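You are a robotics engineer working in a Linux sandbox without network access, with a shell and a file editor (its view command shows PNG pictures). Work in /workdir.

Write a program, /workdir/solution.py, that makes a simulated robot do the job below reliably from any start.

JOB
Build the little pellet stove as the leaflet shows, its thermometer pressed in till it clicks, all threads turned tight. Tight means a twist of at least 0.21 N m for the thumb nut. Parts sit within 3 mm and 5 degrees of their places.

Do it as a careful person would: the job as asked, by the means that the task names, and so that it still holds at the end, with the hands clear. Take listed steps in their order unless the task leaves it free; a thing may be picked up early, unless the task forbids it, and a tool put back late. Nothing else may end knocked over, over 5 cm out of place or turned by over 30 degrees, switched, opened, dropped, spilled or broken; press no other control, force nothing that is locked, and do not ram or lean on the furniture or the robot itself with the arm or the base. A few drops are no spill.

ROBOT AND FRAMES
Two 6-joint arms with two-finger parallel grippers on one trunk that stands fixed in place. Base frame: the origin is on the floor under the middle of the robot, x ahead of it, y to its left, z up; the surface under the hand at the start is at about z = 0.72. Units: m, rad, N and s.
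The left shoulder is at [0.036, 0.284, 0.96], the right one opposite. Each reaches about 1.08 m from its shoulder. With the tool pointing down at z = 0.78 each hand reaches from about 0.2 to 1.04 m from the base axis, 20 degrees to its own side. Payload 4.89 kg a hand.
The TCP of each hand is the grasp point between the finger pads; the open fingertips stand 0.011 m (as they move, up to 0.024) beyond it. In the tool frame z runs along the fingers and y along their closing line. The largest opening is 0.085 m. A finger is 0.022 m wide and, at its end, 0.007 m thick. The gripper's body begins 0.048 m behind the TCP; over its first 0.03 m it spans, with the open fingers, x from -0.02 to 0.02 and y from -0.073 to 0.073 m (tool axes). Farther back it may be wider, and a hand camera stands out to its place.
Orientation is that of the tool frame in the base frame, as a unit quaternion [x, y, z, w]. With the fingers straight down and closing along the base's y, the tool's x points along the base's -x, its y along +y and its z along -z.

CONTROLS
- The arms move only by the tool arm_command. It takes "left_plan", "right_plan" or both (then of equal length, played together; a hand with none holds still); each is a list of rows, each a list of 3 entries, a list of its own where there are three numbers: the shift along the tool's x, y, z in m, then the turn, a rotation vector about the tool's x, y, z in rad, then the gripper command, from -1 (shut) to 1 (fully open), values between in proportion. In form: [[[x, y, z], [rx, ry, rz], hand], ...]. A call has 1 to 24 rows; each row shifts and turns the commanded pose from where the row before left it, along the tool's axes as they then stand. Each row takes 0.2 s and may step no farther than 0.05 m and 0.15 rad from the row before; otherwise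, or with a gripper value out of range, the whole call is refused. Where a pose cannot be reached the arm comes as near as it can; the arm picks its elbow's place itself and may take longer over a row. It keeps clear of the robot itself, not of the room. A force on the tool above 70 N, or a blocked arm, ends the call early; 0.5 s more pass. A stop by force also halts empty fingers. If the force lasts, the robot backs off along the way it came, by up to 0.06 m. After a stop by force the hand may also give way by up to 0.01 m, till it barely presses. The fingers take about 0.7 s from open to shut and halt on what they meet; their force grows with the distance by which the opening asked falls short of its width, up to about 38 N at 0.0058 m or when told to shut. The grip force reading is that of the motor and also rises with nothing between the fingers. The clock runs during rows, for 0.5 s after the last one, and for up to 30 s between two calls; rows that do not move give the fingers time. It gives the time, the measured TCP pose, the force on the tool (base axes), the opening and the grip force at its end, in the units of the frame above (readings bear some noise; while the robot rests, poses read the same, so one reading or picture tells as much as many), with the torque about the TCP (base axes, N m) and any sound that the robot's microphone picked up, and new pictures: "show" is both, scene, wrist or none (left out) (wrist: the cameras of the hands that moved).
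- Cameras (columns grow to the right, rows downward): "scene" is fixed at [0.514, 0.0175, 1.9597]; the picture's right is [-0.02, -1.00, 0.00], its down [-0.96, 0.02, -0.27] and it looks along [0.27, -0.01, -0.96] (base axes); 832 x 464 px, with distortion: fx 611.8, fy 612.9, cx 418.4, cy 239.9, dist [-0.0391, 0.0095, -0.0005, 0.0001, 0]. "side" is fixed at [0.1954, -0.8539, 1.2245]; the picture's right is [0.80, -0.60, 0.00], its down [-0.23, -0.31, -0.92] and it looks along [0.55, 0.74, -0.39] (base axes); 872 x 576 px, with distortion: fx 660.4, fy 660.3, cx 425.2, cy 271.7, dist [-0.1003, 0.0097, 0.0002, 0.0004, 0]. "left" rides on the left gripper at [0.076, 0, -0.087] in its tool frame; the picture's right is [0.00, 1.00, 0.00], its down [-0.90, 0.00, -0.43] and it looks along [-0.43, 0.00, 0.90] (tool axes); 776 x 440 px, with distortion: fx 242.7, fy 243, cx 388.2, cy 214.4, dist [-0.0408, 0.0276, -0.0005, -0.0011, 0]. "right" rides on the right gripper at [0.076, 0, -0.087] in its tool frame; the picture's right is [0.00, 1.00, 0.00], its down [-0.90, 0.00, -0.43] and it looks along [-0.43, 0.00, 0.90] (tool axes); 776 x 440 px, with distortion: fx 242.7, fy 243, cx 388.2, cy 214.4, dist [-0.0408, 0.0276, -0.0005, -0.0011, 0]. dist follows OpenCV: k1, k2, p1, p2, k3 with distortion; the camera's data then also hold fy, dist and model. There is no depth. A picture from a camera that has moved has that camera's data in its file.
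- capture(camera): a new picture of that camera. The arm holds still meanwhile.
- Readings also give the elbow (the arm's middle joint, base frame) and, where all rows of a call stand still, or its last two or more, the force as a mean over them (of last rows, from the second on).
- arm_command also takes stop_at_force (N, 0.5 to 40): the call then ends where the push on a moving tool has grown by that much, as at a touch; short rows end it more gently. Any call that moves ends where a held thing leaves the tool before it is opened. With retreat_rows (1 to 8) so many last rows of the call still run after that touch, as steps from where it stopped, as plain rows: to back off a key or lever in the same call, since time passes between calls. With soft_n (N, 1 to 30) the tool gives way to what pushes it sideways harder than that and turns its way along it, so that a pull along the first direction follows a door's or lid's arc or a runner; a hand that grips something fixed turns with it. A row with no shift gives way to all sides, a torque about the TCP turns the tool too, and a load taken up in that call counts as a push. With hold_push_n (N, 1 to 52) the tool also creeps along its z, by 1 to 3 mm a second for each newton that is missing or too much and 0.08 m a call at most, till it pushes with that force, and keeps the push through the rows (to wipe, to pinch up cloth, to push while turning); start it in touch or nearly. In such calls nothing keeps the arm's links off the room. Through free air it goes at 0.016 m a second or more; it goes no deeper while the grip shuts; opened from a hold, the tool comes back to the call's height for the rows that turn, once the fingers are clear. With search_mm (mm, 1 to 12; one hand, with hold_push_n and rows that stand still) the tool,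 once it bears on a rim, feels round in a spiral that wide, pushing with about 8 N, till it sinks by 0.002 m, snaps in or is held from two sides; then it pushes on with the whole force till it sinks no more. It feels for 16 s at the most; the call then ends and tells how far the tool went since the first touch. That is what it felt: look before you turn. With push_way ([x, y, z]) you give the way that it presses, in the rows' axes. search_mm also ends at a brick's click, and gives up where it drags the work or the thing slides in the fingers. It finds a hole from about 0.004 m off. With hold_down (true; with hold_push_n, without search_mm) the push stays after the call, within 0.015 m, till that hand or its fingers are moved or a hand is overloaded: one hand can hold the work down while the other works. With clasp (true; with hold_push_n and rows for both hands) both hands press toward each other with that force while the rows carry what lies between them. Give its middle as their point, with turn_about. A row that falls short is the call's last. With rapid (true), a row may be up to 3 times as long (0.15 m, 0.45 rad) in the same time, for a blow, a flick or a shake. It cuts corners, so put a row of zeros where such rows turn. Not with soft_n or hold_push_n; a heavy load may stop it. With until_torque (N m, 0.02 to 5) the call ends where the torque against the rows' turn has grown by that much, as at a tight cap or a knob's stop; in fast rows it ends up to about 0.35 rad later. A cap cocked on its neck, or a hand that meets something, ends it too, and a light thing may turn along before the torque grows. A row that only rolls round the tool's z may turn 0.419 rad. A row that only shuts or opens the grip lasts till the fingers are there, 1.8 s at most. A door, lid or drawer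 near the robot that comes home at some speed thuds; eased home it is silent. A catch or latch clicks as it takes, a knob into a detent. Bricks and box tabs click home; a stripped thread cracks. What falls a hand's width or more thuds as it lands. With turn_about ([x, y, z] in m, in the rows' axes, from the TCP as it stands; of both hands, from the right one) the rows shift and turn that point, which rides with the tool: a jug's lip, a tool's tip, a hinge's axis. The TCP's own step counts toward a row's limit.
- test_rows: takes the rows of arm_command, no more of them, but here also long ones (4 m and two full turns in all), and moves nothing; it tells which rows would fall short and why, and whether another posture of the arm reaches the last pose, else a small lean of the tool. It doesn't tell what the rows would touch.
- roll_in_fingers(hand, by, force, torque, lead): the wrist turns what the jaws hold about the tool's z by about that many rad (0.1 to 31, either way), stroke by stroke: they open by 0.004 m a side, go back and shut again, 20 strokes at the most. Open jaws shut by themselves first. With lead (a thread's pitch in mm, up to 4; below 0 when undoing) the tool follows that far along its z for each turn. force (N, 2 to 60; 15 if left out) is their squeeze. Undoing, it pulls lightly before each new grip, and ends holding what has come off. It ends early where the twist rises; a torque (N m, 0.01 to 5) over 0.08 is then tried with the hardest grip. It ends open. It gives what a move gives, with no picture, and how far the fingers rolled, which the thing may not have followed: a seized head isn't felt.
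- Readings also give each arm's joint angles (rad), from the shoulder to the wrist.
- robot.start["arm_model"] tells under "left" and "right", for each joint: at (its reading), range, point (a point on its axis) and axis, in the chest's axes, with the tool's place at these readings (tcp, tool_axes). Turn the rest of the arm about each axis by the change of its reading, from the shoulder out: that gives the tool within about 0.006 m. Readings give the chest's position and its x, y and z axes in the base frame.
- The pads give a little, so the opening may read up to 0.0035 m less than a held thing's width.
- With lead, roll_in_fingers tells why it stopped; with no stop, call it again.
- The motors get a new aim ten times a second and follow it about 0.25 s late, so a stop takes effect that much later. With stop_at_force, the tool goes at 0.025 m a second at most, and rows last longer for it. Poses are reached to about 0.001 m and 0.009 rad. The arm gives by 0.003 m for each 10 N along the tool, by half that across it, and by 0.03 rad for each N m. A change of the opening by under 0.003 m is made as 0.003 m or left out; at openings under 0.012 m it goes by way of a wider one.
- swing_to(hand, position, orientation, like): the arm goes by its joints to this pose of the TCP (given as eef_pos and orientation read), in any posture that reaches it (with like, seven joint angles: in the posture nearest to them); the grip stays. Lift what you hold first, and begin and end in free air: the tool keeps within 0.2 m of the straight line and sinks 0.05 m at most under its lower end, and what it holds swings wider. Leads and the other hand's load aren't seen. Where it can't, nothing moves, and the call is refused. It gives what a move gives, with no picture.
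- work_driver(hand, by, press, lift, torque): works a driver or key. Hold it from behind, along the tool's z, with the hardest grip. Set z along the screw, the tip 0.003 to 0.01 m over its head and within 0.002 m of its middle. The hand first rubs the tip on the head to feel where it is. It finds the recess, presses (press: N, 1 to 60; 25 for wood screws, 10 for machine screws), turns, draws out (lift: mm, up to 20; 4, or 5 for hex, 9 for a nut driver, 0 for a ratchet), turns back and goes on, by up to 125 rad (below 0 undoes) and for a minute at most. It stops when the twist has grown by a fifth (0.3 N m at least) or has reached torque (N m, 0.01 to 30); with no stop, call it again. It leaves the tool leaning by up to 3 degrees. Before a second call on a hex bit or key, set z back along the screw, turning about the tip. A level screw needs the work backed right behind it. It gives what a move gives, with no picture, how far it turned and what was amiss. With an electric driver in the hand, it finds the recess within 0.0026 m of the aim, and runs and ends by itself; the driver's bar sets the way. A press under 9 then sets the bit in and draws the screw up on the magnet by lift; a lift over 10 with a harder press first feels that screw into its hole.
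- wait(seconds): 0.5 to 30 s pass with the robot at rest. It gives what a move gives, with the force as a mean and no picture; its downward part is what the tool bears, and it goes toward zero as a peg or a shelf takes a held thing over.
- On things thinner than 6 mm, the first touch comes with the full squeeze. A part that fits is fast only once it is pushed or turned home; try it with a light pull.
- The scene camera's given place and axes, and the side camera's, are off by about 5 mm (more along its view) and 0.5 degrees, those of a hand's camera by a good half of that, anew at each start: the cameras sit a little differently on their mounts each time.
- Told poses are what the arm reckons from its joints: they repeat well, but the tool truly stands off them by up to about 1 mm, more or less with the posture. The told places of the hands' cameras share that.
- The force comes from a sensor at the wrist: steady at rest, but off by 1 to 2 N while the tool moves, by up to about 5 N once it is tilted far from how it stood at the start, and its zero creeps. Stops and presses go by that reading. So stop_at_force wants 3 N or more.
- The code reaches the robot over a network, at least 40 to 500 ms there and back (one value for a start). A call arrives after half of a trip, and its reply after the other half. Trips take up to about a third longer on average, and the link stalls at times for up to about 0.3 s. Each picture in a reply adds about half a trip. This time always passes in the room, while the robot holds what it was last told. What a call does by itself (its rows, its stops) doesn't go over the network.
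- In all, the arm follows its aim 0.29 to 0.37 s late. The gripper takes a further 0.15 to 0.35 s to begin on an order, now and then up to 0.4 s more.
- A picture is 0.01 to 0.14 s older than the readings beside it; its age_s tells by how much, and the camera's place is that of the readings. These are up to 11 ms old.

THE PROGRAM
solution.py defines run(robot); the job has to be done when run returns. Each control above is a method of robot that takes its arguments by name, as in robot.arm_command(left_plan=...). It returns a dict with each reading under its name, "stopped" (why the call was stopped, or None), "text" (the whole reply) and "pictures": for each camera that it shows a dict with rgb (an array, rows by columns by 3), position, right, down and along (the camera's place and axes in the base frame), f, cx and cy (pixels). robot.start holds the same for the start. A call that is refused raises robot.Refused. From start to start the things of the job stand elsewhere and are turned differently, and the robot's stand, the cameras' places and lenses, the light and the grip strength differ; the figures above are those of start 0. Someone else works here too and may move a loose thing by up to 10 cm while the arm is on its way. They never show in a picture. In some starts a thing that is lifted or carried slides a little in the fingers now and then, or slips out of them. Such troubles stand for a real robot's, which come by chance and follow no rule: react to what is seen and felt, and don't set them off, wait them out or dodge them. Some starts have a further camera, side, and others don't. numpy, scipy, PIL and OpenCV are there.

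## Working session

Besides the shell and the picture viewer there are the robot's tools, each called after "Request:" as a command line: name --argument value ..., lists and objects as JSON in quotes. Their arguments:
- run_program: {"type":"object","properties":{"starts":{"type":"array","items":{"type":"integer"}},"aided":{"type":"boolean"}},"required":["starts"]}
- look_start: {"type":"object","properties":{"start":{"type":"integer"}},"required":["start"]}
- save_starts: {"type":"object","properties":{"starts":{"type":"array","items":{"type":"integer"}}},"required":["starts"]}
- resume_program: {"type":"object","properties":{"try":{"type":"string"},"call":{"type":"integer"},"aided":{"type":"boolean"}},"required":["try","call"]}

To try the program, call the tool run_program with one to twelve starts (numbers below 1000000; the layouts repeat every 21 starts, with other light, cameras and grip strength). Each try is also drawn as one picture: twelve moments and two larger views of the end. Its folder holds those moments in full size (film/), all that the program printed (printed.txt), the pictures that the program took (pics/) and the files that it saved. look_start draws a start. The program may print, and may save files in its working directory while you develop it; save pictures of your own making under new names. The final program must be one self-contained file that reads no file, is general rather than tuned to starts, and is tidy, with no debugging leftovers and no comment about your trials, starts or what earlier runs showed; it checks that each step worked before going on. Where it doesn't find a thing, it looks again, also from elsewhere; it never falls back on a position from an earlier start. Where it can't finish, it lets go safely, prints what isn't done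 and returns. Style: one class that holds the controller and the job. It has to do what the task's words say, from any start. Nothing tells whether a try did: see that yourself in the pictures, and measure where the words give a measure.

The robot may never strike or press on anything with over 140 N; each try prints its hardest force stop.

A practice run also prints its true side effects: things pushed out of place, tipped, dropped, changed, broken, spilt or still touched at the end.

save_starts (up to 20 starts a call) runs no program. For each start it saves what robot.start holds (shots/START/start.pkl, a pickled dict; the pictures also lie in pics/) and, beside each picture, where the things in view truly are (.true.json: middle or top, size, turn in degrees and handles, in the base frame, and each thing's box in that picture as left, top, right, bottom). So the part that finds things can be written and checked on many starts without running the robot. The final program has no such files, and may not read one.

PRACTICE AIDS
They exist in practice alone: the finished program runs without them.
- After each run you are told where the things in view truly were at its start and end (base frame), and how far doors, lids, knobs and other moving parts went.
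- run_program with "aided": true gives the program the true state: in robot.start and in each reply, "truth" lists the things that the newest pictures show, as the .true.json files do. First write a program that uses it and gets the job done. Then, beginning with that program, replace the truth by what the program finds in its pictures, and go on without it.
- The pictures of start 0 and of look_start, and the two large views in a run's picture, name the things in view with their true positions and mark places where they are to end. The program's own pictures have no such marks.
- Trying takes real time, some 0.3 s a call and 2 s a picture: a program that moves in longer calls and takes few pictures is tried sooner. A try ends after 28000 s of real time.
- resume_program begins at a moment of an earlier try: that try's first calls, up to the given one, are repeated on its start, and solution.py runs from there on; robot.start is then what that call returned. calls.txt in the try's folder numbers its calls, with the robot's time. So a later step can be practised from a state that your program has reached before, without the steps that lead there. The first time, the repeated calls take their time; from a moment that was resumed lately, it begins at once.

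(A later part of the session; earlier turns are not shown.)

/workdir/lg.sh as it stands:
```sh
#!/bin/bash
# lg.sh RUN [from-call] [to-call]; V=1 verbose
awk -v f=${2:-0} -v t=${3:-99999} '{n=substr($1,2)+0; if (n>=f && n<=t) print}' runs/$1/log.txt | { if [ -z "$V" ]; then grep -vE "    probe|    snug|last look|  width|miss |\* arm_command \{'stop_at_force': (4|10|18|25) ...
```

```bash
cd /workdir; cat src/f_job.py
```

```text
    # ------------------------------------------------------------ planning

    def opening_for(self, hand, thing, pose, grasp, margins=(0.03, 0.018, 0.01), room=0.002):
        """The widest of these openings with which the hand comes clear to a grasp of the thing at this pose, and shuts."""
        tool, room = pose @ grasp.pose, min(room, grasp.room)
        way = [tool @ frame(Z * -back) for back in np.linspace(0, BACK, 4)] + [shifted(tool, Z * LIFT)]
        gap = partial(self.clearance, hand, without=[thing])
        for opening in np.minimum(WIDEST, grasp.width + np.array((0.015,) if grasp.skew else margins)):
            if gap(way, opening) > room and all(gap([tool], width) > room / 2 for width in np.arange(grasp.width, opening, 0.008)):
                return opening
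        return None

    def pickings(self, thing, pose, goals, most_lean=STEEPEST):
        """The ways (hand, grasp, goals) to take a thing at this pose and tip it as the goals lie, the easiest first."""
        options, goals = grasps(thing.name, bool(has_fallen(pose))), np.array(goals)
        tools = pose @ np.array([grasp.pose for grasp in options])
        slopes = -np.array([grasp.held[:3, 2] for grasp in options]) @ goals[:, 2, :3].T
        leans = np.arccos(np.clip([-tools[:, 2, 2], slopes.max(1)], -1, 1))
        crowding = np.zeros(len(options))
        for (shape, place), side in product(self.scenery(thing), (1, -1)):
            if apart(place, pose) < 0.1 + size(shape.high):
                fingers = tools @ np.array([(0, side * (grasp.width / 2 + 0.015), 0.018, 1) for grasp in options])[..., None]
                crowding += 15 * (0.025 - distance(shape, carry(inverse(place), fingers[:, :3, 0]))).clip(0, 0.02)
        ways = [(options[k].cost + 3 * leans[:, k].max() + crowding[k] + arm.strain + 0.3 * bearing(hand, pose[:3, 3])[1], hand, k)
                for hand, k in product(SIDES, np.flatnonzero(leans.max(0) < most_lean + 0.09)) if (arm := posture(hand, tools[k]))]
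        for _, hand, k in sorted(ways):
            arm = arm_balls(hand, tools[k])
            if np.min(distance(thing.shape, carry(inverse(pose), arm[:, :3])) - arm[:, 3]) > 0.003:
                yield hand, options[k], goals[slopes[k] > slopes[k].max() - 0.005]

    def plan(self, thing, goals, pose=None, most_lean=STEEPEST, above=0.04, look_ahead=False):
        """A hand, a grasp and one of the goals, such that the thing can be taken and put there; None if there is none."""
        pose = thing.pose if pose is None else pose
        for hand, grasp, fitting in self.pickings(thing, pose, goals, most_lean):
            arms = [(posture(hand, shifted(goal @ grasp.held, Z * above)), goal) for goal in fitting]
            ends = [goal for arm, goal in sorted((a for a in arms if a[0] and a[0].strain < 0.4), key=lambda a: a[0].strain)]
            opening = ends and self.opening_for(hand, thing, pose, grasp)
            holding = Record(pose=grasp.held, width=grasp.width, room=grasp.room, skew=0)
            for goal in ends if opening else ():
                if look_ahead or self.opening_for(hand, thing, goal, holding, (RELEASE,), 0.0005):
                    return Record(hand=hand, grasp=grasp, opening=opening, goal=goal)
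        return None

    def takers(self, thing, pose, rest):
        """The hands that can take the thing at this pose in such a way that it may be set down as rest says."""
        hands = set()
        for hand, grasp, _ in islice(self.pickings(thing, pose, self.alike(thing.name, rest)), 400):
            if hand not in hands and self.opening_for(hand, thing, pose, grasp):
                hands.add(hand)
                yield hand

    @staticmethod
    def alike(name, pose):
        """The poses in which the part looks just as in this one."""
        sides = LIKE_SIDES.get(name, 1)
        return [pose @ frame(turn=Z * 2 * np.pi * k / sides) for k in range(sides)]

    # ------------------------------------------------------------ handling

    def take(self, thing, make_plan):
        """Grips a thing as make_plan says, following it if it has been moved. Gives the plan; None if there is none."""
        self.errand, balked = None, 0
        for _ in range(8):
            if not thing.known:
                self.search(thing)
            plan, expected = make_plan(), thing.pose
            if not plan:
                return None
            LOG('take', thing.name, plan.hand, 'lean', round(np.degrees(lean_of(thing.pose @ plan.grasp.pose))), 'skew', round(np.degrees(plan.grasp.skew)), 'width', plan.grasp.width, 'open', round(plan.opening, 3)) #D
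            self.use(plan.hand)
            self.opening[self.hand] = plan.opening
            before = thing.pose @ plan.grasp.pose @ frame(Z * -BACK)
            tricky = thing.name in ('guard', 'nut') or has_fallen(thing.pose) or lean_of(before) > 0.5
            views = self.look_across(before) if tricky else []
            self.travel(before)
            views.append(self.look())
            if not self.find_near(thing, views[-1]):
                thing.known = False
                continue
            if len(views) > 1:
                pose, sureness = self.rate(thing, views, thing.pose)
                LOG('  both', round(sureness, 2), POSE(pose), TRUE(thing.name, pose)) #D
                thing.pose = pose if sureness > 0.45 else thing.pose
            if (apart(thing.pose, expected) < 0.012 and angle_between(thing.pose, expected) < 0.12
                    and self.opening_for(self.hand, thing, thing.pose, plan.grasp, [plan.opening - plan.grasp.width], 0.001)):
                if self.close_on(thing, plan.grasp, balked < 2):
                    return plan
                balked += 1
                thing.known = balked % 3 > 0
        raise RuntimeError(f'the {thing.name} could not be gripped')

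    def is_between_fingers(self, thing):
        pose, share = fit([self.look()], thing.shape, thing.pose, (0.01, 0.01, 0.001, 0, 0, 0.03), self.scenery(thing),
                          (10, 5, 2.5, 1.5))
        LOG('  last look', round(share, 2), POSE(inverse(thing.pose) @ pose)) #D
        return share > 0.33 and apart(pose, thing.pose) < 0.004

    def close_on(self, thing, grasp, look_first):
        """Goes in to the grasp and closes the fingers with their full force. If the thing isn't there, backs out again."""
        opening, tool = self.opening[self.hand], thing.pose @ grasp.pose
        self.move(tool @ frame(Z * -0.04))
        if not self.move(tool, 0.005, stop_at_force=8) and (not look_first or self.is_between_fingers(thing)):
            self.set_fingers(grasp.width - 0.007 if grasp.width > 0.02 else 0.0)
            slide = carry(inverse(self.tool), tool[:3, 3]) * (1, 0, 1)
            if grasp.skew:
                LOG('  jammed', self.width, self.force) #D
                self.move(shifted(self.tool, Z * 0.1 * grasp.skew), 0.004)
            LOG('  width', self.width, POSE(inverse(tool) @ self.tool)) #D
            if abs(self.width - grasp.width) < 0.0028:
                self.load, self.in_hand, self.held_width = thing, frame(slide) @ inverse(grasp.held), self.width
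                thing.taken_at = thing.pose
                return True
            self.set_fingers(opening)
        LOG('  backing out', self.reply['stopped']) #D
        self.move(tool @ frame(Z * -BACK))
        return False

    def lift(self, height=LIFT):
        in_slot = self.load.name in PLATE_PLACES and tilt_of(self.load.pose) < 0.2
        self.move(shifted(self.tool, (self.load.pose[:3, 2] if in_slot else Z) * height), 0.006)

    def check_hold(self, view):
        """Finds how the load truly sits between the fingers: about as it did before, unless it has clearly slid."""
        load, pivot = self.load, self.tool @ frame(Z * (fingertip(self.width) - 0.008))
        fits = [fit([view], load.shape, load.pose, (shift, 0.0004, shift, 0.002, turn, 0.002), (), reaches, pivot=pivot)
                for shift, turn, reaches in ((0.0006, 0.004, (3, 2, 1.5)), (0.004, 0.06, (9, 5, 3, 2, 1.5)))]
        pose, share = fits[fits[1][1] > fits[0][1] + 0.05]
        LOG('  hold', *(f'{s:.2f} ' + POSE(inverse(pivot) @ p @ inverse(load.pose) @ pivot) for p, s in fits), 'F', self.force) #D
        if share > 0.3:
            turned = read_needle(view, pose) if load.name == 'thermometer' else pose
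            load.pose = turned if angle_between(turned, pose) < 0.3 else pose
            self.in_hand = inverse(self.tool) @ load.pose

    def back_off(self):
        self.move(drawn_in(self.hand, self.tool @ frame(Z * -BACK)))

    def put_down(self, goal):
        """Sets the load down. Unless it then stands upright, it has to be found anew."""
        thing = self.load
        self.travel(shifted(goal, Z * 0.03) @ inverse(self.in_hand))
        self.check_hold(self.look())
        self.move(shifted(goal, Z * 0.004) @ inverse(self.in_hand), 0.005, stop_at_force=6)
        self.move(shifted(goal, Z * -0.004) @ inverse(self.in_hand), CREEPING, stop_at_force=4)
        self.release(self.held_width + 0.012)
        thing.pose = thing.taken_at = goal
        self.back_off()
        thing.known = not has_fallen(goal) and self.find_near(thing, self.look())

    def free_spots(self, thing, rest, hands, keep_clear=()):
        """Poses for a thing that lies as rest says on the bare table, off the other things and the lanes in keep_clear.

        Near and roomy ones come first. A part that has fallen is also brought well within reach of these hands.
        """
        def radius(spot):
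            return min(bearing(hand, spot)[1] for hand in hands)

        def remoteness(option):
            spot, margin = option
            return size(spot - thing.pose[:3, 3]) + 3 * fallen * max(0, radius(spot) - 0.62) + 0.015 / margin

        fallen = has_fallen(thing.pose)
        pitch, border, margins = (0.04, 0.07, (0.06, 0.035, 0.018)) if fallen else (0.02, 0.04, (0.035, 0.018))
        spots = carry(self.table, [(x, y, 0) for x in np.arange(-0.36, 0.2, pitch) for y in np.arange(-0.56, 0.57, pitch)])
        turns = np.radians([0, 30, -30, 60, -60, 90, -90, 120, -120, 150, -150, 180]) + yaw_of(thing.pose)
        outlines = [(turn, footprint(thing.shape, [flat(0, 0, turn) @ rest], 0))
                    for turn in turns[:1 if thing.name in ROUND and not has_fallen(rest) else None]]
        taken = {margin: [footprint(shape, [pose], margin) for shape, pose in self.scenery(thing)]
                 + [footprint(shape, poses, margin + 0.01) for shape, poses in keep_clear] for margin in margins}
        options = product([spot for spot in spots if radius(spot) < 1.0], margins)
        for (spot, margin), (turn, outline) in product(sorted(options, key=remoteness), outlines):
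            own = outline + spot[:2].astype(np.float32)
            corners = carry(inverse(self.table), np.insert(own[:, 0], 2, TABLE, 1))[:, :2]
            if np.all(abs(corners) < np.subtract(TABLE_HALF, border)) and not any(overlap(own, other) for other in taken[margin]):
                yield flat(*spot[:2], turn) @ rest

    def transfer(self, thing, make_plan):
        plan = self.take(thing, make_plan)
        if not plan:
            raise RuntimeError(f'the {thing.name} is out of reach')
        LOG('park', thing.name, POSE(plan.goal), 'tilt', round(np.degrees(tilt_of(plan.goal))), 'lean', round(np.degrees(lean_of(plan.goal @ plan.grasp.held)))) #D
        self.lift()
        self.put_down(plan.goal)

    def park(self, thing, is_handy, keep_clear=()):
        """Moves a part to a free spot from which it can be fitted, or a fallen one at least a stage toward that."""
        def can_reach_stage(pose, rest):
            spots = [flat(*middle_of(thing.shape, pose)[:2], turn) @ rest for turn in np.arange(8) * np.pi / 4]
            goals = [goal for spot in spots[:8 if has_fallen(rest) else 1] for goal in self.alike(thing.name, spot)]
            return any(self.takers(thing, pose, rest)) and self.plan(thing, goals, pose)

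        def leads_on(better, pose):
            tips_over = better and all(abs(tilt_of(pose) - tilt_of(fall)) > 0.01 for fall in FALLS[thing.name])
            return tips_over or is_handy(pose) or any(can_reach_stage(pose, rest) for rest in better)

        def make_plan():
            stages = STAGES[thing.name] if has_fallen(thing.pose) else STAGES[thing.name][:1]
            for stage, rest in enumerate(stages):
                if hands := list(self.takers(thing, thing.pose, rest)):
                    spots = islice(self.free_spots(thing, rest, hands, keep_clear), 200 if has_fallen(rest) else 1500)
                    for pose in islice(filter(partial(leads_on, stages[:stage]), spots), 20):
                        if plan := self.plan(thing, self.alike(thing.name, pose)):
                            return plan
            return None

        self.transfer(thing, make_plan)

    def make_handy(self, thing, is_handy, keep_clear=()):
        """Brings a part where it can be taken for its step. Thermometer and guard don't stand on the bare table."""
        if thing.name == 'thermometer':
            self.stow(thing)
        elif thing.name != 'guard':
            self.park(thing, is_handy, keep_clear)
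        elif has_fallen(thing.pose):
            self.transfer(thing, lambda: self.plan(thing, [self.base.pose @ GUARD_PROP]))
        else:
            self.draw_rack(thing, is_handy)

    def draw_rack(self, guard, is_handy):
        """Grips the guard askew, as the arm is too short to grip it squarely, and draws its rack a little nearer by it."""
        rack = self.named('rack')[0]

        def make_plan():
            way = unit((shoulder(self.hands_for(guard.pose[:3, 3])[0]) - guard.pose[:3, 3]) * (1, 1, 0))
            moves = product(np.arange(0.015, 0.041, 0.005), np.radians([0, 10, -10, 20, -20]))
            for length, turn in sorted(moves, key=lambda move: move[0] + 0.05 * abs(move[1])):
                motion = frame(rack.pose[:3, 3] + way * length, Z * turn) @ frame(-rack.pose[:3, 3])
                plan = is_handy(shifted(motion @ guard.pose, way * -0.005))
                for skew in np.radians([3, -3, 6, -6, 9, -9, 12, -12, 15, -15]) if plan else ():
                    askew = plan.grasp.pose @ frame(turn=X * skew)
                    grasp = Record(**{**vars(plan.grasp), 'pose': askew, 'held': askew})
                    opening = self.opening_for(plan.hand, guard, guard.pose, grasp, (0.018,))
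                    if opening:
                        LOG('  draw rack', length, turn, skew) #D
                        return Record(hand=plan.hand, grasp=grasp, opening=opening, motion=motion,
                                      end=motion @ guard.pose @ plan.grasp.pose)
            return None

        plan = self.take(guard, make_plan)
        if not plan:
            raise RuntimeError('the guard is out of reach')
        before = self.load.pose
        self.move(plan.end, 0.002)
        self.release(plan.opening)
        guard.pose = before
        for thing in self.things:
            if thing is rack or (thing.name in PLATE_PLACES and not on_table(thing.shape, thing.pose)):
                thing.pose = plan.motion @ thing.pose
        self.back_off()

    # ------------------------------------------------------------ the base

    def is_handy(self, thing, base_pose, pose):
        """Whether a part at this pose can be taken upright and brought to its places on a base at that pose."""
        goals = [self.alike(thing.name, base_pose @ step.place) for step in STEPS if step.name == thing.name]
        return all(self.plan(thing, each, pose, 0.0, look_ahead=True) for each in goals)

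    def work_place(self):
        """The place nearest to the base's own where upright hands reach every seat, and the parts in the way there."""
        home, options = self.base.pose, []
        loose = [t for t in self.things if t is not self.base]
        takers = {t.name: {hand for hand in SIDES if all(bearing(hand, o.pose[:3, 3])[1] < 1.08 for o in self.named(t.name))}
                  for t in loose}
        for length, angle in product(np.arange(0, 0.3, 0.015), np.radians(np.arange(-20, 21, 5))):
            pose = home @ frame((-length * np.cos(angle), length * np.sin(angle), 0))
            cost = length + 0.05 * abs(angle)
            for step in STEPS:
                tool = pose @ step.place @ frame(Z * (step.above + SHAPES[step.name].high[2]))
                hands = {hand for hand in SIDES if (arm := posture(hand, tool @ DOWN)) and arm.elbow > 0.45}
                cost += 0 if hands & takers[step.name] else 0.15 if hands else 1
            blockers = []
            for thing in loose if length else ():
                fixed = thing.name in ('stand', 'rack', 'hood') or not on_table(thing.shape, thing.pose)
                if overlap(footprint(self.base.shape, [home, pose], 0.008 if fixed else 0.025), footprint(thing.shape, [thing.pose], 0)):
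                    cost += 9 if fixed else 0.2 if thing.name == 'thermometer' else 0.06
                    blockers.append(thing)
            options.append((cost, pose, blockers))
        cost, pose, blockers = min(options, key=lambda option: option[0])
        LOG('work place', round(cost, 2), POSE(pose), [t.name for t in blockers]) #D
        return pose, blockers

    def draw_near(self):
        """Draws the base toward the robot if some seat is beyond the reach of an upright hand."""
        goal, blockers = self.work_place()
        if apart(goal, self.base.pose) < 0.005:
            return
        for thing in blockers:
            self.make_handy(thing, partial(self.is_handy, thing, goal), [(self.base.shape, [self.base.pose, goal])])
        plan = self.take(self.base, lambda: self.plan(self.base, [goal], most_lean=0.3, look_ahead=True))
        if not plan:
            raise RuntimeError('the base is out of reach')
        self.move(goal @ inverse(self.in_hand), 0.006)
        LOG('  dragged', self.force, self.reply['stopped']) #D
        self.release(plan.opening)
        self.base.pose = ground_of(self.base.pose)
        self.back_off()
        self.find_base()
        self.calibrate()

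    def push_back(self):
        """Pushes the stove back to where the base stood, with the shut fingers on the front edge of its plate."""
        for _ in range(6):
            way = carry(inverse(self.base.pose), self.home[:3, 3])[:2]
            if way[0] < 0.012:
                break
            offset = np.clip(-0.14 * way[1] / way[0], -0.03, 0.03)
            tips = frame((-0.147, offset, 0.0235), Y * -0.6) @ DOWN @ frame((0.011, 0, -fingertip(0.0)))
            stop = self.base.pose @ frame((*way * min(1, 0.09 / way[0]), 0))
            start, end = self.base.pose @ frame(X * -0.015) @ tips, stop @ frame(X * 0.006) @ tips
            hands = [h for h in self.hands_for(end[:3, 3]) if posture(h, end) and self.clearance(h, [start], 0.0) > 0.004]
            if not hands:
                raise RuntimeError('no hand gets behind the stove to push it back')
            self.use(hands[0])
            self.set_fingers(0.0)
            self.travel(start @ frame(Z * -0.04))
            self.move(start, 0.005, stop_at_force=8)
            self.move(end, 0.005)
            LOG('  pushed', self.force, self.reply['stopped'], POSE(inverse(end) @ self.tool)) #D
            self.base.pose = ground_of(self.tool @ inverse(tips))
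            self.move(shifted(self.tool, -0.02 * self.base.pose[:3, 0]), 0.005)
            self.back_off()
            self.find_base()
        LOG('back', POSE(inverse(self.home) @ self.base.pose)) #D
        if apart(self.base.pose, self.home) > 0.04:
            raise RuntimeError('the stove is not back in its place')
```

```bash
cd /workdir; cat src/g_seat.py src/z_dev.py tmp/z1.py tmp/z2.py tmp/stress.py
```

```text
    # ------------------------------------------------------------ the steps

    def host_of(self, step):
        """What the step's part goes on: the stove as far as it is built, or the thermometer's stand."""
        return self.named('stand')[0] if step.on == 'stand' else self.base

    def seat_of(self, step):
        return self.host_of(step).pose @ step.place

    def over_seat(self, step, height):
        """The tool's pose that has the load this high over its seat."""
        return self.seat_of(step) @ frame(Z * height) @ self.turn @ inverse(self.in_hand)

    def misfit(self, step, pose):
        """How far a pose is from the step's seat: the shift and the angle."""
        seat = self.seat_of(step)
        angle = (np.arccos(min(1.0, pose[:3, 2] @ seat[:3, 2])) if step.name in ROUND
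                 else min(angle_between(pose, each) for each in self.alike(step.name, seat)))
        return carry(inverse(seat), pose[:3, 3]), angle

    def goals_of(self, step):
        """The poses in which the step's part may be let go. On the hood, the thermometer's dial is to face the front."""
        seat = shifted(self.seat_of(step), Z * step.drop)
        return [seat] if (step.name, step.on) == ('thermometer', 'hood') else self.alike(step.name, seat)

    def measure(self, step, views):
        """Brings the host's pose up to date by the very part that the step's part sits on. Tells how well that shows."""
        host = self.host_of(step)
        shape, pose = SHAPES[step.on], host.pose @ PLACES[step.on]
        others = self.scenery(host) + [(SHAPES[s.name], self.seat_of(s)) for s in self.done if s.name != step.on]
        if max(visible_edges(view, shape, pose, others).part for view in views) < 0.1:
            return 1.0
        found, share = fit(views, shape, pose, (0.001, 0.001, 0, 0, 0, 0.005 * (step.on not in ROUND)), others)
        LOG('  parent', step.on, round(share, 2), POSE(inverse(pose) @ found)) #D
        if share > 0.35:
            host.pose = found @ inverse(PLACES[step.on])
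        return share

    def fetch(self, step):
        """Takes a part for the step, by way of a handier spot if need be. One that has dropped into its seat is left there."""
        def errand(pose):
            return FALLEN_FRONT if step.name == 'front' and has_fallen(pose) else step

        def make_plan(thing):
            if has_fallen(thing.pose) and step.on != 'stand' and step.name not in PLATE_PLACES:
                return None
            return self.plan(thing, self.goals_of(errand(thing.pose)), most_lean=step.most_lean, above=step.above)

        def effort(thing):
            if not thing.known or thing.pose[2, 3] > TABLE + 0.02 or has_fallen(thing.pose):
                return -9
            plan = make_plan(thing)
            return plan.grasp.cost + 3 * lean_of(plan.grasp.pose) - plan.opening if plan else 9

        def is_handy(pose):
            most_lean = 0.9 if has_fallen(pose) and step.name in ('front', 'thermometer') else 0.55 * (step.name == 'guard')
            return self.plan(thing, self.goals_of(errand(pose)), pose, most_lean, step.above)

        loose = self.named(step.name)
        thing = min(loose, key=effort) if len(loose) > 1 else loose[0]
        for _ in range(6):
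            if not thing.known:
                self.search(thing)
                shift, angle = self.misfit(step, thing.pose)
                if step.name != 'nut' and size(shift[:2]) < 0.003 and shift[2] < step.short - step.drop + 0.003 and angle < 0.07:
                    return thing
            if step.name in BULKY and (plan := make_plan(thing)):
                self.measure(step, [self.find_base([plan.hand])])
            if plan := self.take(thing, partial(make_plan, thing)):
                self.errand = errand(thing.pose)
                self.turn = step.lean @ frame(turn=Z * yaw_of(inverse(self.seat_of(step)) @ plan.goal))
                self.lift(LIFT if on_table(thing.shape, thing.pose) or has_fallen(thing.pose) else step.above)
                return thing
            (self.park if step.on == 'stand' else self.make_handy)(thing, is_handy)
        raise RuntimeError(f'the {step.name} can not be brought to its place')

    def height_over(self, step):
        return self.misfit(step, self.load.pose)[0][2]

    def lower(self, step, force):
        """Lowers the load till it is in place or bears with this force."""
        beyond = -step.drop if step.drop else 0.003 + 0.0003 * force - step.short
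        self.move(shifted(self.tool, -Z * (self.height_over(step) + beyond)), 0.0015, stop_at_force=force)
        LOG('  lowered', 'F', self.force, 'M', self.moment, self.misfit(step, self.load.pose)[0] * 1e3) #D

    def push_down(self, force, **options):
        self.stand(hold_push_n=force, push_way=(-Z @ self.tool[:3, :3]).tolist(), **options)

    def approach(self, step):
        """Carries the load over its seat, following the host if it has been moved."""
        for _ in range(3):
            seat = self.seat_of(step)
            self.travel(self.over_seat(step, step.above))
            view = self.look()
            self.check_hold(view)
            if step.name in BULKY or (self.measure(step, [view]) > 0.2 and apart(seat, self.seat_of(step)) < 0.003):
                return
            if not self.find_near(self.host_of(step), view):
                break
        raise RuntimeError(f'the {step.on} does not show where it should be')

    def feel(self):
        """Gives a function that tells how force and moment have changed from what they are now, at rest."""
        self.nudge()
        force, moment = self.force, self.moment
        return lambda: (self.force - force, self.moment - moment)

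    def probe(self, step, level):
        """Feels the load down to this height, a millimetre at a time. Where it touches, it tries a little to one side."""
        untried = [np.array((x, y, 0)) for x, y in product(range(-3, 4), repeat=2) if 0 < np.hypot(x, y) <= 3]
        here, change = np.zeros(3), self.feel()
        while untried and self.height_over(step) > level:
            self.nudge(-Z * MM)
            force, moment = change()
            LOG('    probe', here, self.misfit(step, self.load.pose)[0] * 1e3, force, np.cross(Z, moment)) #D
            if force[2] > 1.5 or size(moment) > 0.1:
                away = np.cross(moment, Z) / max(0.1, size(moment))
                away *= -1 if force @ away < -0.6 - force[2] / 2 else 1
                there = untried.pop(np.argmin([size(o) + 0.5 * size(o - here) - (o - here) @ away for o in untried]))
                self.nudge(Z * 2 * MM, (there - here) * MM)
                here = there

    def rub_in(self, step):
        """Lets the load bear lightly and rubs it to and fro, lane by lane, till it has sunk past its rims."""
        along, aside = self.seat_of(step)[:3, :2].T * MM
        change = self.feel()
        for lane in (0, 0, 1, -2, 3, -4, 5, -6, 3):
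            while change()[0][2] < 2.5:
                if self.height_over(step) < step.narrows:
                    return
                self.nudge(-Z * MM)
                LOG('    probe', np.array([0, lane, 0]), self.misfit(step, self.load.pose)[0] * 1e3, change()[0], np.cross(Z, change()[1])) #D
            self.nudge(aside * lane, *[along] * 3, *[-along] * 6, *[along] * 3)
            LOG('  rubbed', lane, self.misfit(step, self.load.pose)[0] * 1e3, *change()) #D

    def set_snug(self, step):
        """Slides the load over to the side that it is to rest against."""
        way, change = self.seat_of(step)[:3, :3] @ step.snug, self.feel()
        for _ in range(4):
            self.nudge(way * MM)
            LOG('    snug', self.misfit(step, self.load.pose)[0] * 1e3, *change()) #D
            if change()[1] @ np.cross(Z, way) > 0.07:
                break

    def insert(self, step):
        """Brings the load to its seat by sight and into it by feel."""
        for _ in range(3):
            self.move(self.over_seat(step, step.depth + 0.008), 0.005, stop_at_force=6)
            view = self.look()
            self.check_hold(view)
            if step.name not in BULKY:
                self.measure(step, [view])
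            self.settle(self.over_seat(step, step.depth + 0.003) @ self.in_hand)
            if step.name == 'hood':
                self.probe(step, step.depth - 0.0035)
                self.rub_in(step)
            elif step.name not in ROUND:
                self.probe(step, step.narrows)
            if step.snug.any() and self.height_over(step) < step.depth - 0.002:
                self.move(shifted(self.tool, Z * min(0, step.short + 0.002 - self.height_over(step))), 0.0015, stop_at_force=4)
                self.set_snug(step)
            for force in (4, step.push):
                self.lower(step, force)
                if step.name in ROUND and self.height_over(step) > max(step.depth - 0.003, step.short + 0.002):
                    self.push_down(step.push, search_mm=3)
                    LOG('  searched', 'F', self.force, self.misfit(step, self.load.pose)[0] * 1e3) #D
                if self.height_over(step) < step.short + 0.002:
                    break
            self.check_hold(self.look())
            shift, angle = self.misfit(step, self.load.pose)
            LOG('  before release', shift * 1e3, round(np.degrees(angle), 1)) #D
            if size(shift[:2]) < 0.0045 and shift[2] < step.short + (0.002 if step.drop else 0.003) and angle < 0.07:
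                return
            self.move(shifted(self.tool, Z * (step.depth + 0.008 - shift[2])), 0.003)
        raise RuntimeError(f'the {step.name} does not go into its place')

    def screw_down(self, step):
        """Turns the nut down its stud till it is tight."""
        nut, self.load = self.load, None
        for _ in range(5):
            self.note(self.robot.roll_in_fingers(hand=self.hand, by=31, force=15, torque=NUT_TORQUE, lead=NUT_PITCH))
            nut.pose = self.tool @ self.in_hand
            LOG('  rolled', self.reply['fingers rolled'], self.misfit(step, nut.pose)[0] * 1e3) #D
            height, tight = self.misfit(step, nut.pose)[0][2], 'rose to the torque' in self.reply['text']
            if tight or height < -0.004:
                break
        self.release(self.held_width + RELEASE)
        self.back_off()
        if not tight or abs(height) > 0.004:
            raise RuntimeError('the nut does not come tight on the hood')
        nut.pose = self.seat_of(step)

    def click_home(self, step, thermometer):
        """Presses the thermometer in with the shut fingertips, ever harder, till it clicks."""
        dial = carry(self.seat_of(step), Z * thermometer.shape.high[2])
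        tips = [(hand, frame(dial + Z * 0.025, Z * heading) @ frame(turn=Y * lean) @ DOWN @ frame(Z * -fingertip(0.0)))
                for lean in (0, 0.15, 0.3) for hand in self.hands_for(dial) for heading in np.arange(12) * np.pi / 6]
        hand, pose = next(((hand, pose) for hand, pose in tips if (arm := posture(hand, pose)) and arm.strain < 0.12
                           and self.clearance(hand, [pose], 0.0) > 0.01), (None, None))
        if hand is None:
            raise RuntimeError('no hand gets over the thermometer')
        self.use(hand)
        self.set_fingers(0.0)
        self.travel(pose)
        self.move(shifted(pose, Z * -0.025), 0.0015, stop_at_force=4)
        clicked = False
        for force in (15, 25, 35, 44, 52):
            self.push_down(force, rows=8)
            height = carry(self.tool, Z * fingertip(0.0))[2] - dial[2]
            LOG('  pressed', force, round(height * 1e3, 1), self.force, [l for l in self.reply['text'].splitlines() if 'heard' in l]) #D
            clicked = any(sound in self.reply['text'] for sound in ('snap', 'click')) or height < 0.001
            if clicked:
                break
        self.move(shifted(self.tool, Z * 0.03), 0.005)
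        self.back_off()
        self.set_fingers(WIDEST)
        if not clicked:
            raise RuntimeError('the thermometer does not click home')
        thermometer.pose = self.seat_of(step)

    def check_seat(self, thing, step):
        """Looks from two sides whether the part sits in its place. If so, it counts as part of the stove from now on."""
        views = [self.look()]
        views += self.look_across(self.tool)
        self.measure(step, views)
        seat, others, turns = self.seat_of(step), self.scenery(thing), step.name not in ROUND
        start = min(self.alike(step.name, seat), key=partial(angle_between, thing.pose))
        sway = 0.04 if step.name in PLATE_PLACES else 0.002
        _, in_place = fit(views, thing.shape, start, (0.0007, 0.0007, 0.0003, 0.002, sway, 0.005 * turns), others, (4, 2, 1.5))
        pose, share = fit(views, thing.shape, start, (0.004, 0.004, 0.005, 0.08, 0.08, 0.04 * turns), others, (14, 8, 4, 2.5, 1.5))
        shift, angle = self.misfit(step, pose)
        LOG('  seat', step.name, round(in_place, 2), round(share, 2), shift * 1e3, round(np.degrees(angle), 1), TRUE(step.name, pose)) #D
        astray = share > in_place + 0.1 and (size(shift[:2]) > 0.0035 or shift[2] > 0.003)
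        if astray or max(in_place, share) < 0.35:
            thing.pose, thing.known = pose, share > 0.4
            raise RuntimeError(f'the {step.name} does not sit right')
        self.things = [t for t in self.things if t is not thing]
        self.done.append(step)
        self.base.shape = model(self.base.shape.solids + [moved(s, step.place[:3, 3]) for s in thing.shape.solids], 5)

    def bring(self, step):
        """Puts a part where the step says, and gives it."""
        thing = self.load or self.fetch(step)
        if not self.load:
            return thing
        step = self.errand
        self.approach(step)
        self.insert(step)
        if step.name == 'nut':
            self.screw_down(step)
        else:
            self.release(self.held_width + RELEASE)
            thing.pose = shifted(thing.pose, Z * -step.drop)
            self.back_off()
        return thing

    def stow(self, thermometer):
        """Puts the thermometer into its stand, since it would topple on the bare table."""
        if size(self.misfit(STOW_THERMOMETER, thermometer.pose)[0]) < 0.005:
            raise RuntimeError('the thermometer is out of reach in its stand')
        self.persist(self.bring, STOW_THERMOMETER)
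        thermometer.known = self.find_near(thermometer, self.look())

    def install(self, step):
        thing = self.bring(step)
        if step.name == 'thermometer':
            self.click_home(step, thing)
        self.check_seat(thing, step)

    # ------------------------------------------------------------ the whole job

    def recover(self, step=None):
        """Gets the hand clear after a setback and sets down its load, unless that can't stand and its step is to be tried again."""
        thing = self.load
        if not thing:
            self.set_fingers(max(self.width, self.opening[self.hand]))
        elif thing is self.base:
            self.release(self.held_width + 0.02)
            self.back_off()
        else:
            self.lift()
            if not (step and self.errand and step.on == self.errand.on and thing.name in ('thermometer', *PLATE_PLACES)):
                spots = (spot for rest in STAGES[thing.name] for spot in islice(self.free_spots(thing, rest, [self.hand]), 300))
                poses = (pose for spot in spots for pose in self.alike(thing.name, spot)
                         if tilt_of(pose @ inverse(self.in_hand) @ DOWN) < STEEPEST
                         and self.clearance(self.hand, [pose @ inverse(self.in_hand)], self.width + 0.012, without=[thing]) > 0.001)
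                goal = next(poses, None)
                if goal is None:
                    raise RuntimeError(f'there is no room to set the {thing.name} down')
                self.put_down(goal)

    def persist(self, action, *arguments):
        """Tries an action up to five times, and gets clear after each setback."""
        for attempts_left in range(4, -1, -1):
            try:
                if attempts_left < 4:
                    self.recover(*arguments)
                return action(*arguments)
            except (RuntimeError, self.robot.Refused) as setback:
                LOG('SETBACK', setback); SAVE(self, 'setback') #D
                if not attempts_left:
                    raise
                print(f'{setback}; trying again')

    def work(self):
        try:
            self.persist(self.survey)
            SAVE(self, 'survey') #D
            self.persist(self.draw_near)
            SAVE(self, 'near') #D
            for step in STEPS[len(self.done):]:
                self.persist(self.install, step)
                SAVE(self, f'step {len(self.done) - 1} {step.name}') #D
            self.persist(self.push_back)
            LOG('tilts', [(t['name'], t['tilt']) for t in DEV.truth if t['tilt']]) #D
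            print('The stove is built.')
        except (RuntimeError, self.robot.Refused) as failure:
            left = [step.name for step in STEPS[len(self.done):]] or ['pushing the stove back']
            print(f'Stopped because {failure}. Not done: {", ".join(left)}.')
        for action in (self.recover, self.rest):
            try:
                action()
            except (RuntimeError, self.robot.Refused) as failure:
                print(f'While getting clear: {failure}.')


def run(robot):
    StoveBuilder(robot).work()


import pickle, time, os, json
np.set_printoptions(precision=3, suppress=True, linewidth=200)
DEV = Record(robot=None, calls=0, truth=[], t0=time.time(), log=None)
NAMES = {'fire brick': 'brick', 'flame guard': 'guard', 'stove front': 'front', 'fire grate': 'grate', 'stove hood': 'hood', 'chimney pipe': 'chimney', 'rain cowl': 'cowl', 'pellet hopper': 'hopper', 'hopper lid': 'lid', 'thumb nut': 'nut', 'stove thermometer': 'thermometer', 'thermometer block': 'stand'}
def LOG(*a):
    if DEV.log is None: DEV.log = open('log.txt', 'a', buffering=1)
    print(f'[{DEV.calls}]', *a, file=DEV.log)
def POSE(p):
    return '-' if p is None else '(%.1f %.1f %.1f | %.2f %.2f %.2f)' % (*(p[:3, 3] * 1e3), *np.degrees(turn_of(p)))
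def TRUE(name, pose):
    c = [t for t in DEV.truth if NAMES.get(t['name']) == name]
    if not c or pose is None: return ''
    sh = SHAPES[name]; mid = carry(pose, (sh.low + sh.high) / 2 + Z * 0.005 * (name == 'cowl'))
    t = min(c, key=lambda t: size(mid - t['centre']))
    return 'err %s tilt %s yaw %s' % (((mid - t['centre']) * 1e3).round(1), t['tilt'], t['yaw'])
class Counting:
    def __init__(s, r): s.r = r; s.Refused = r.Refused; s.start = r.start; DEV.truth = r.start.get('truth', [])
    def __getattr__(s, n):
        f = getattr(s.r, n)
        def g(**k):
            DEV.calls += 1; out = f(**k); DEV.truth = out.get('truth') or DEV.truth
            if n != 'capture' and (out.get('stopped') or 'sound' in out.get('text', '').lower() or n != 'arm_command'):
                LOG('   *', n, {a: b for a, b in k.items() if 'plan' not in a}, out.get('stopped'), [l for l in out['text'].splitlines() if not l.startswith(('left_', 'right_', 'chest', 'time'))][:4])
            return out
        return g
def SNAP(b, camera, view):
    os.makedirs('snaps', exist_ok=True); name = f'snaps/{DEV.calls:04d}'
    cv2.imwrite(name + '.png', (view.image - 12)[..., ::-1].clip(0, 255).astype('u1'))
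    pickle.dump(dict(view={k: v for k, v in vars(view).items() if k not in ('image', 'hands')}, camera=camera, hand=b.hand, tools=b.tools, width=b.width, done=len(b.done), in_hand=b.in_hand,
                     things=[(t.name, t.pose, t.known, t is b.load) for t in b.things], truth=DEV.truth, table=b.table), open(name + '.pkl', 'wb'))
def SAVE(b, tag):
    d = {k: v for k, v in b.__dict__.items() if k not in ('robot', 'reply', 'survey', 'draw_near')}
    pickle.dump((DEV.calls, d), open(f'state_{DEV.calls}.pkl', 'wb')); LOG('== checkpoint', tag, 't', b.reply['time'], 'real', round(time.time() - DEV.t0))
def LOAD(robot, path, cls=None):
    b = (cls or StoveBuilder)(Counting(robot)); DEV.calls, d = pickle.load(open(path, 'rb')); b.__dict__.update(d); b.note(robot.start)
    for t in b.things: t.shape = SHAPES[t.name]; t.taken_at = getattr(t, 'taken_at', t.pose)
    if b.home is not None: b.survey = lambda: None
    if b.done: b.draw_near = lambda: None
    b.done = STEPS[:len(b.done)]
    if b.base: b.base.shape = model(BASE + [moved(s, st.place[:3, 3]) for st in b.done for s in SHAPES[st.name].solids], 5)
    return b
def run(robot):
    StoveBuilder(Counting(robot)).work()
class Clumsy(StoveBuilder):
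    fuse = None; chance = .5; only = None
    def lift(self, *a):
        key = (len(self.done), self.load.name); self.dropped = getattr(self, 'dropped', set()); self.rng = getattr(self, 'rng', None) or np.random.default_rng(int(abs(self.middle[1]) * 1e6) + int(self.base.pose[0, 3] * 1e6))
        self.fuse = None
        if key not in self.dropped and (self.only is None or self.load.name in self.only):
            self.dropped.add(key)
            if self.rng.random() < (self.chance * .5 if self.load.name == 'brick' else self.chance): self.fuse = int(self.rng.integers(12, 36))
        return StoveBuilder.lift(self, *a)
    def play(self, rows, **options):
        if self.load and self.fuse is not None and not options.get('hold_push_n'):
            if self.fuse < len(rows):
                k, self.fuse = self.fuse, None; wide = min(1, 2 * (self.held_width + .014) / WIDEST - 1); lost, self.load = self.load, None
                rows = rows[:k] + [[r[0], r[1], wide] for r in (rows[k:k + 3] + [[STILL, STILL, 0]] * 3)[:4]]
                StoveBuilder.play(self, rows); lost.pose = self.tool @ self.in_hand; lost.known = False
                LOG('INJECTED', lost.name, POSE(lost.pose), 'height', round((lowest(lost.shape, lost.pose) - TABLE) * 1e3))
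                self.opening[self.hand] = self.width
                raise RuntimeError(f'the {lost.name} slipped out of the fingers')
            self.fuse -= len(rows)
        return StoveBuilder.play(self, rows, **options)
def run(robot):
    Clumsy(Counting(robot)).work()
class Clumsy(StoveBuilder):
    fuse = None; chance = .5; only = None
    def lift(self, *a):
        key = (len(self.done), self.load.name); self.dropped = getattr(self, 'dropped', set()); self.rng = getattr(self, 'rng', None) or np.random.default_rng(int(abs(self.middle[1]) * 1e6) + int(self.base.pose[0, 3] * 1e6))
        self.fuse = None
        if key not in self.dropped and (self.only is None or self.load.name in self.only):
            self.dropped.add(key)
            if self.rng.random() < (self.chance * .5 if self.load.name == 'brick' else self.chance): self.fuse = int(self.rng.integers(12, 36))
        return StoveBuilder.lift(self, *a)
    def play(self, rows, **options):
        if self.load and self.fuse is not None and not options.get('hold_push_n'):
            if self.fuse < len(rows):
                k, self.fuse = self.fuse, None; wide = min(1, 2 * (self.held_width + .014) / WIDEST - 1); lost, self.load = self.load, None
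                rows = rows[:k] + [[r[0], r[1], wide] for r in (rows[k:k + 3] + [[STILL, STILL, 0]] * 3)[:4]]
                StoveBuilder.play(self, rows); lost.pose = self.tool @ self.in_hand; lost.known = False
                LOG('INJECTED', lost.name, POSE(lost.pose), 'height', round((lowest(lost.shape, lost.pose) - TABLE) * 1e3))
                self.opening[self.hand] = self.width
                raise RuntimeError(f'the {lost.name} slipped out of the fingers')
            self.fuse -= len(rows)
        return StoveBuilder.play(self, rows, **options)
```

```bash
cd /workdir; W=200 ./lg.sh 030_start16 | grep -vE 'hold |parent|  lowered|  inspect |  glance' | tail -60
```

```text
[396]   inspected grate 0.58 (807.1 -141.1 720.0 | -15.11) err [-0.9 -0.1 -0.3] tilt 0 yaw 75.0
[396] take grate right lean 0 skew 0 width 0.003 open 0.033
[398]   find grate 0.55 of [0.55] (807.5 -141.0 720.0 | -15.09) err [-0.5 -0.  -0.3] yaw 75.0
[398]   find grate 0.55 of [0.55 0.45 0.46] (807.5 -141.0 720.0 | -15.09) err [-0.5 -0.  -0.3] yaw 75.0
[398]   find grate 0.55 of [0.55 0.55 0.38 0.4 ] (807.5 -141.0 720.0 | -15.09) err [-0.5 -0.  -0.3] yaw 75.0
[419]   before release [0.906 0.828 0.592] 0.3
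[424]   seat grate 0.7 0.74 [0.914 0.49  0.214] 0.5 err [-0.7  0.3 -0.1] yaw 90.0
[424] == checkpoint step 5 grate t 986.0 real 1207
[427]   find base 0.45 of [0.45] (729.5 64.1 720.0 | 0.60) 
[427] take hood left lean 8 skew 0 width 0.0174 open 0.047
[429]   find hood 0.64 of [0.64] (951.9 427.6 720.0 | -0.54) err [-0.6  0.6 -0.3] yaw -91.0
[437] INJECTED hood (732.0 63.2 826.2 | -0.14 -0.23 0.89) height 105
[437] SETBACK the hood slipped out of the fingers
[437] == checkpoint setback t 1022.8 real 1242
[438] search hood
[446]   inspected hood 0.64 (731.3 65.3 768.6 | -0.01 7.69 -0.24) tilt 8 err [-0.4  0.3  0.3] tilt 7 yaw -90.0
[448]   find base 0.02 of [0.02] (731.7 61.2 720.0 | -0.07) 
[448]   find base 0.00 of [] - 
[448]   find base 0.02 of [0.02 0.  ] (731.7 61.2 720.0 | -0.07) 
[450]   find base 0.01 of [0.01] (731.9 63.8 720.0 | -0.49) 
[450]   find base 0.00 of [] - 
[450]   find base 0.01 of [0.01 0.  ] (731.9 63.8 720.0 | -0.49) 
[452]   find base 0.06 of [0.06] (729.8 64.0 720.0 | 0.62) 
[452]   find base 0.00 of [] - 
[452]   find base 0.06 of [0.06 0.  ] (729.8 64.0 720.0 | 0.62) 
[452] SETBACK the base does not show where it should be
[452] == checkpoint setback t 1080.6 real 1322
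[455]   find base 0.00 of [0.] (733.5 64.0 720.0 | -1.07) 
[455]   find base 0.00 of [] - 
[455]   find base 0.00 of [0. 0.] (733.5 64.0 720.0 | -1.07) 
[457]   find base 0.02 of [0.02] (731.0 64.0 720.0 | 0.01) 
[457]   find base 0.00 of [] - 
[457]   find base 0.02 of [0.02 0.01] (731.0 64.0 720.0 | 0.01) 
[459]   find base 0.06 of [0.06] (729.7 63.7 720.0 | 0.66) 
[459]   find base 0.00 of [] - 
[459]   find base 0.06 of [0.06 0.  ] (729.7 63.7 720.0 | 0.66) 
[459] SETBACK the base does not show where it should be
[459] == checkpoint setback t 1118.6 real 1375
[462]   find base 0.00 of [0.] (732.9 60.8 720.0 | -0.46) 
[462]   find base 0.00 of [] - 
[462]   find base 0.00 of [0. 0.] (730.0 61.3 720.0 | -179.32) 
[464]   find base 0.02 of [0.02] (733.3 63.2 720.0 | -0.86) 
[464]   find base 0.00 of [] - 
[464]   find base 0.02 of [0.02 0.  ] (733.3 63.2 720.0 | -0.86) 
[466]   find base 0.04 of [0.04] (729.4 64.1 720.0 | 0.64) 
[466]   find base 0.00 of [] - 
[466]   find base 0.04 of [0.04 0.  ] (729.4 64.1 720.0 | 0.64) 
[466] SETBACK the base does not show where it should be
[466] == checkpoint setback t 1156.2 real 1429
[469]   find base 0.02 of [0.02] (730.6 64.6 720.0 | 0.08) 
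[469]   find base 0.00 of [] - 
[469]   find base 0.02 of [0.02 0.  ] (730.6 64.6 720.0 | 0.08) 
[471]   find base 0.03 of [0.03] (729.7 64.3 720.0 | 0.54) 
[471]   find base 0.00 of [] - 
[471]   find base 0.03 of [0.03 0.  ] (729.7 64.3 720.0 | 0.54) 
[473]   find base 0.05 of [0.05] (729.3 63.6 720.0 | 0.58) 
[473]   find base 0.00 of [] - 
[473]   find base 0.05 of [0.05 0.  ] (729.3 63.6 720.0 | 0.58) 
[473] SETBACK the base does not show where it should be
[473] == checkpoint setback t 1193.3 real 1483
```

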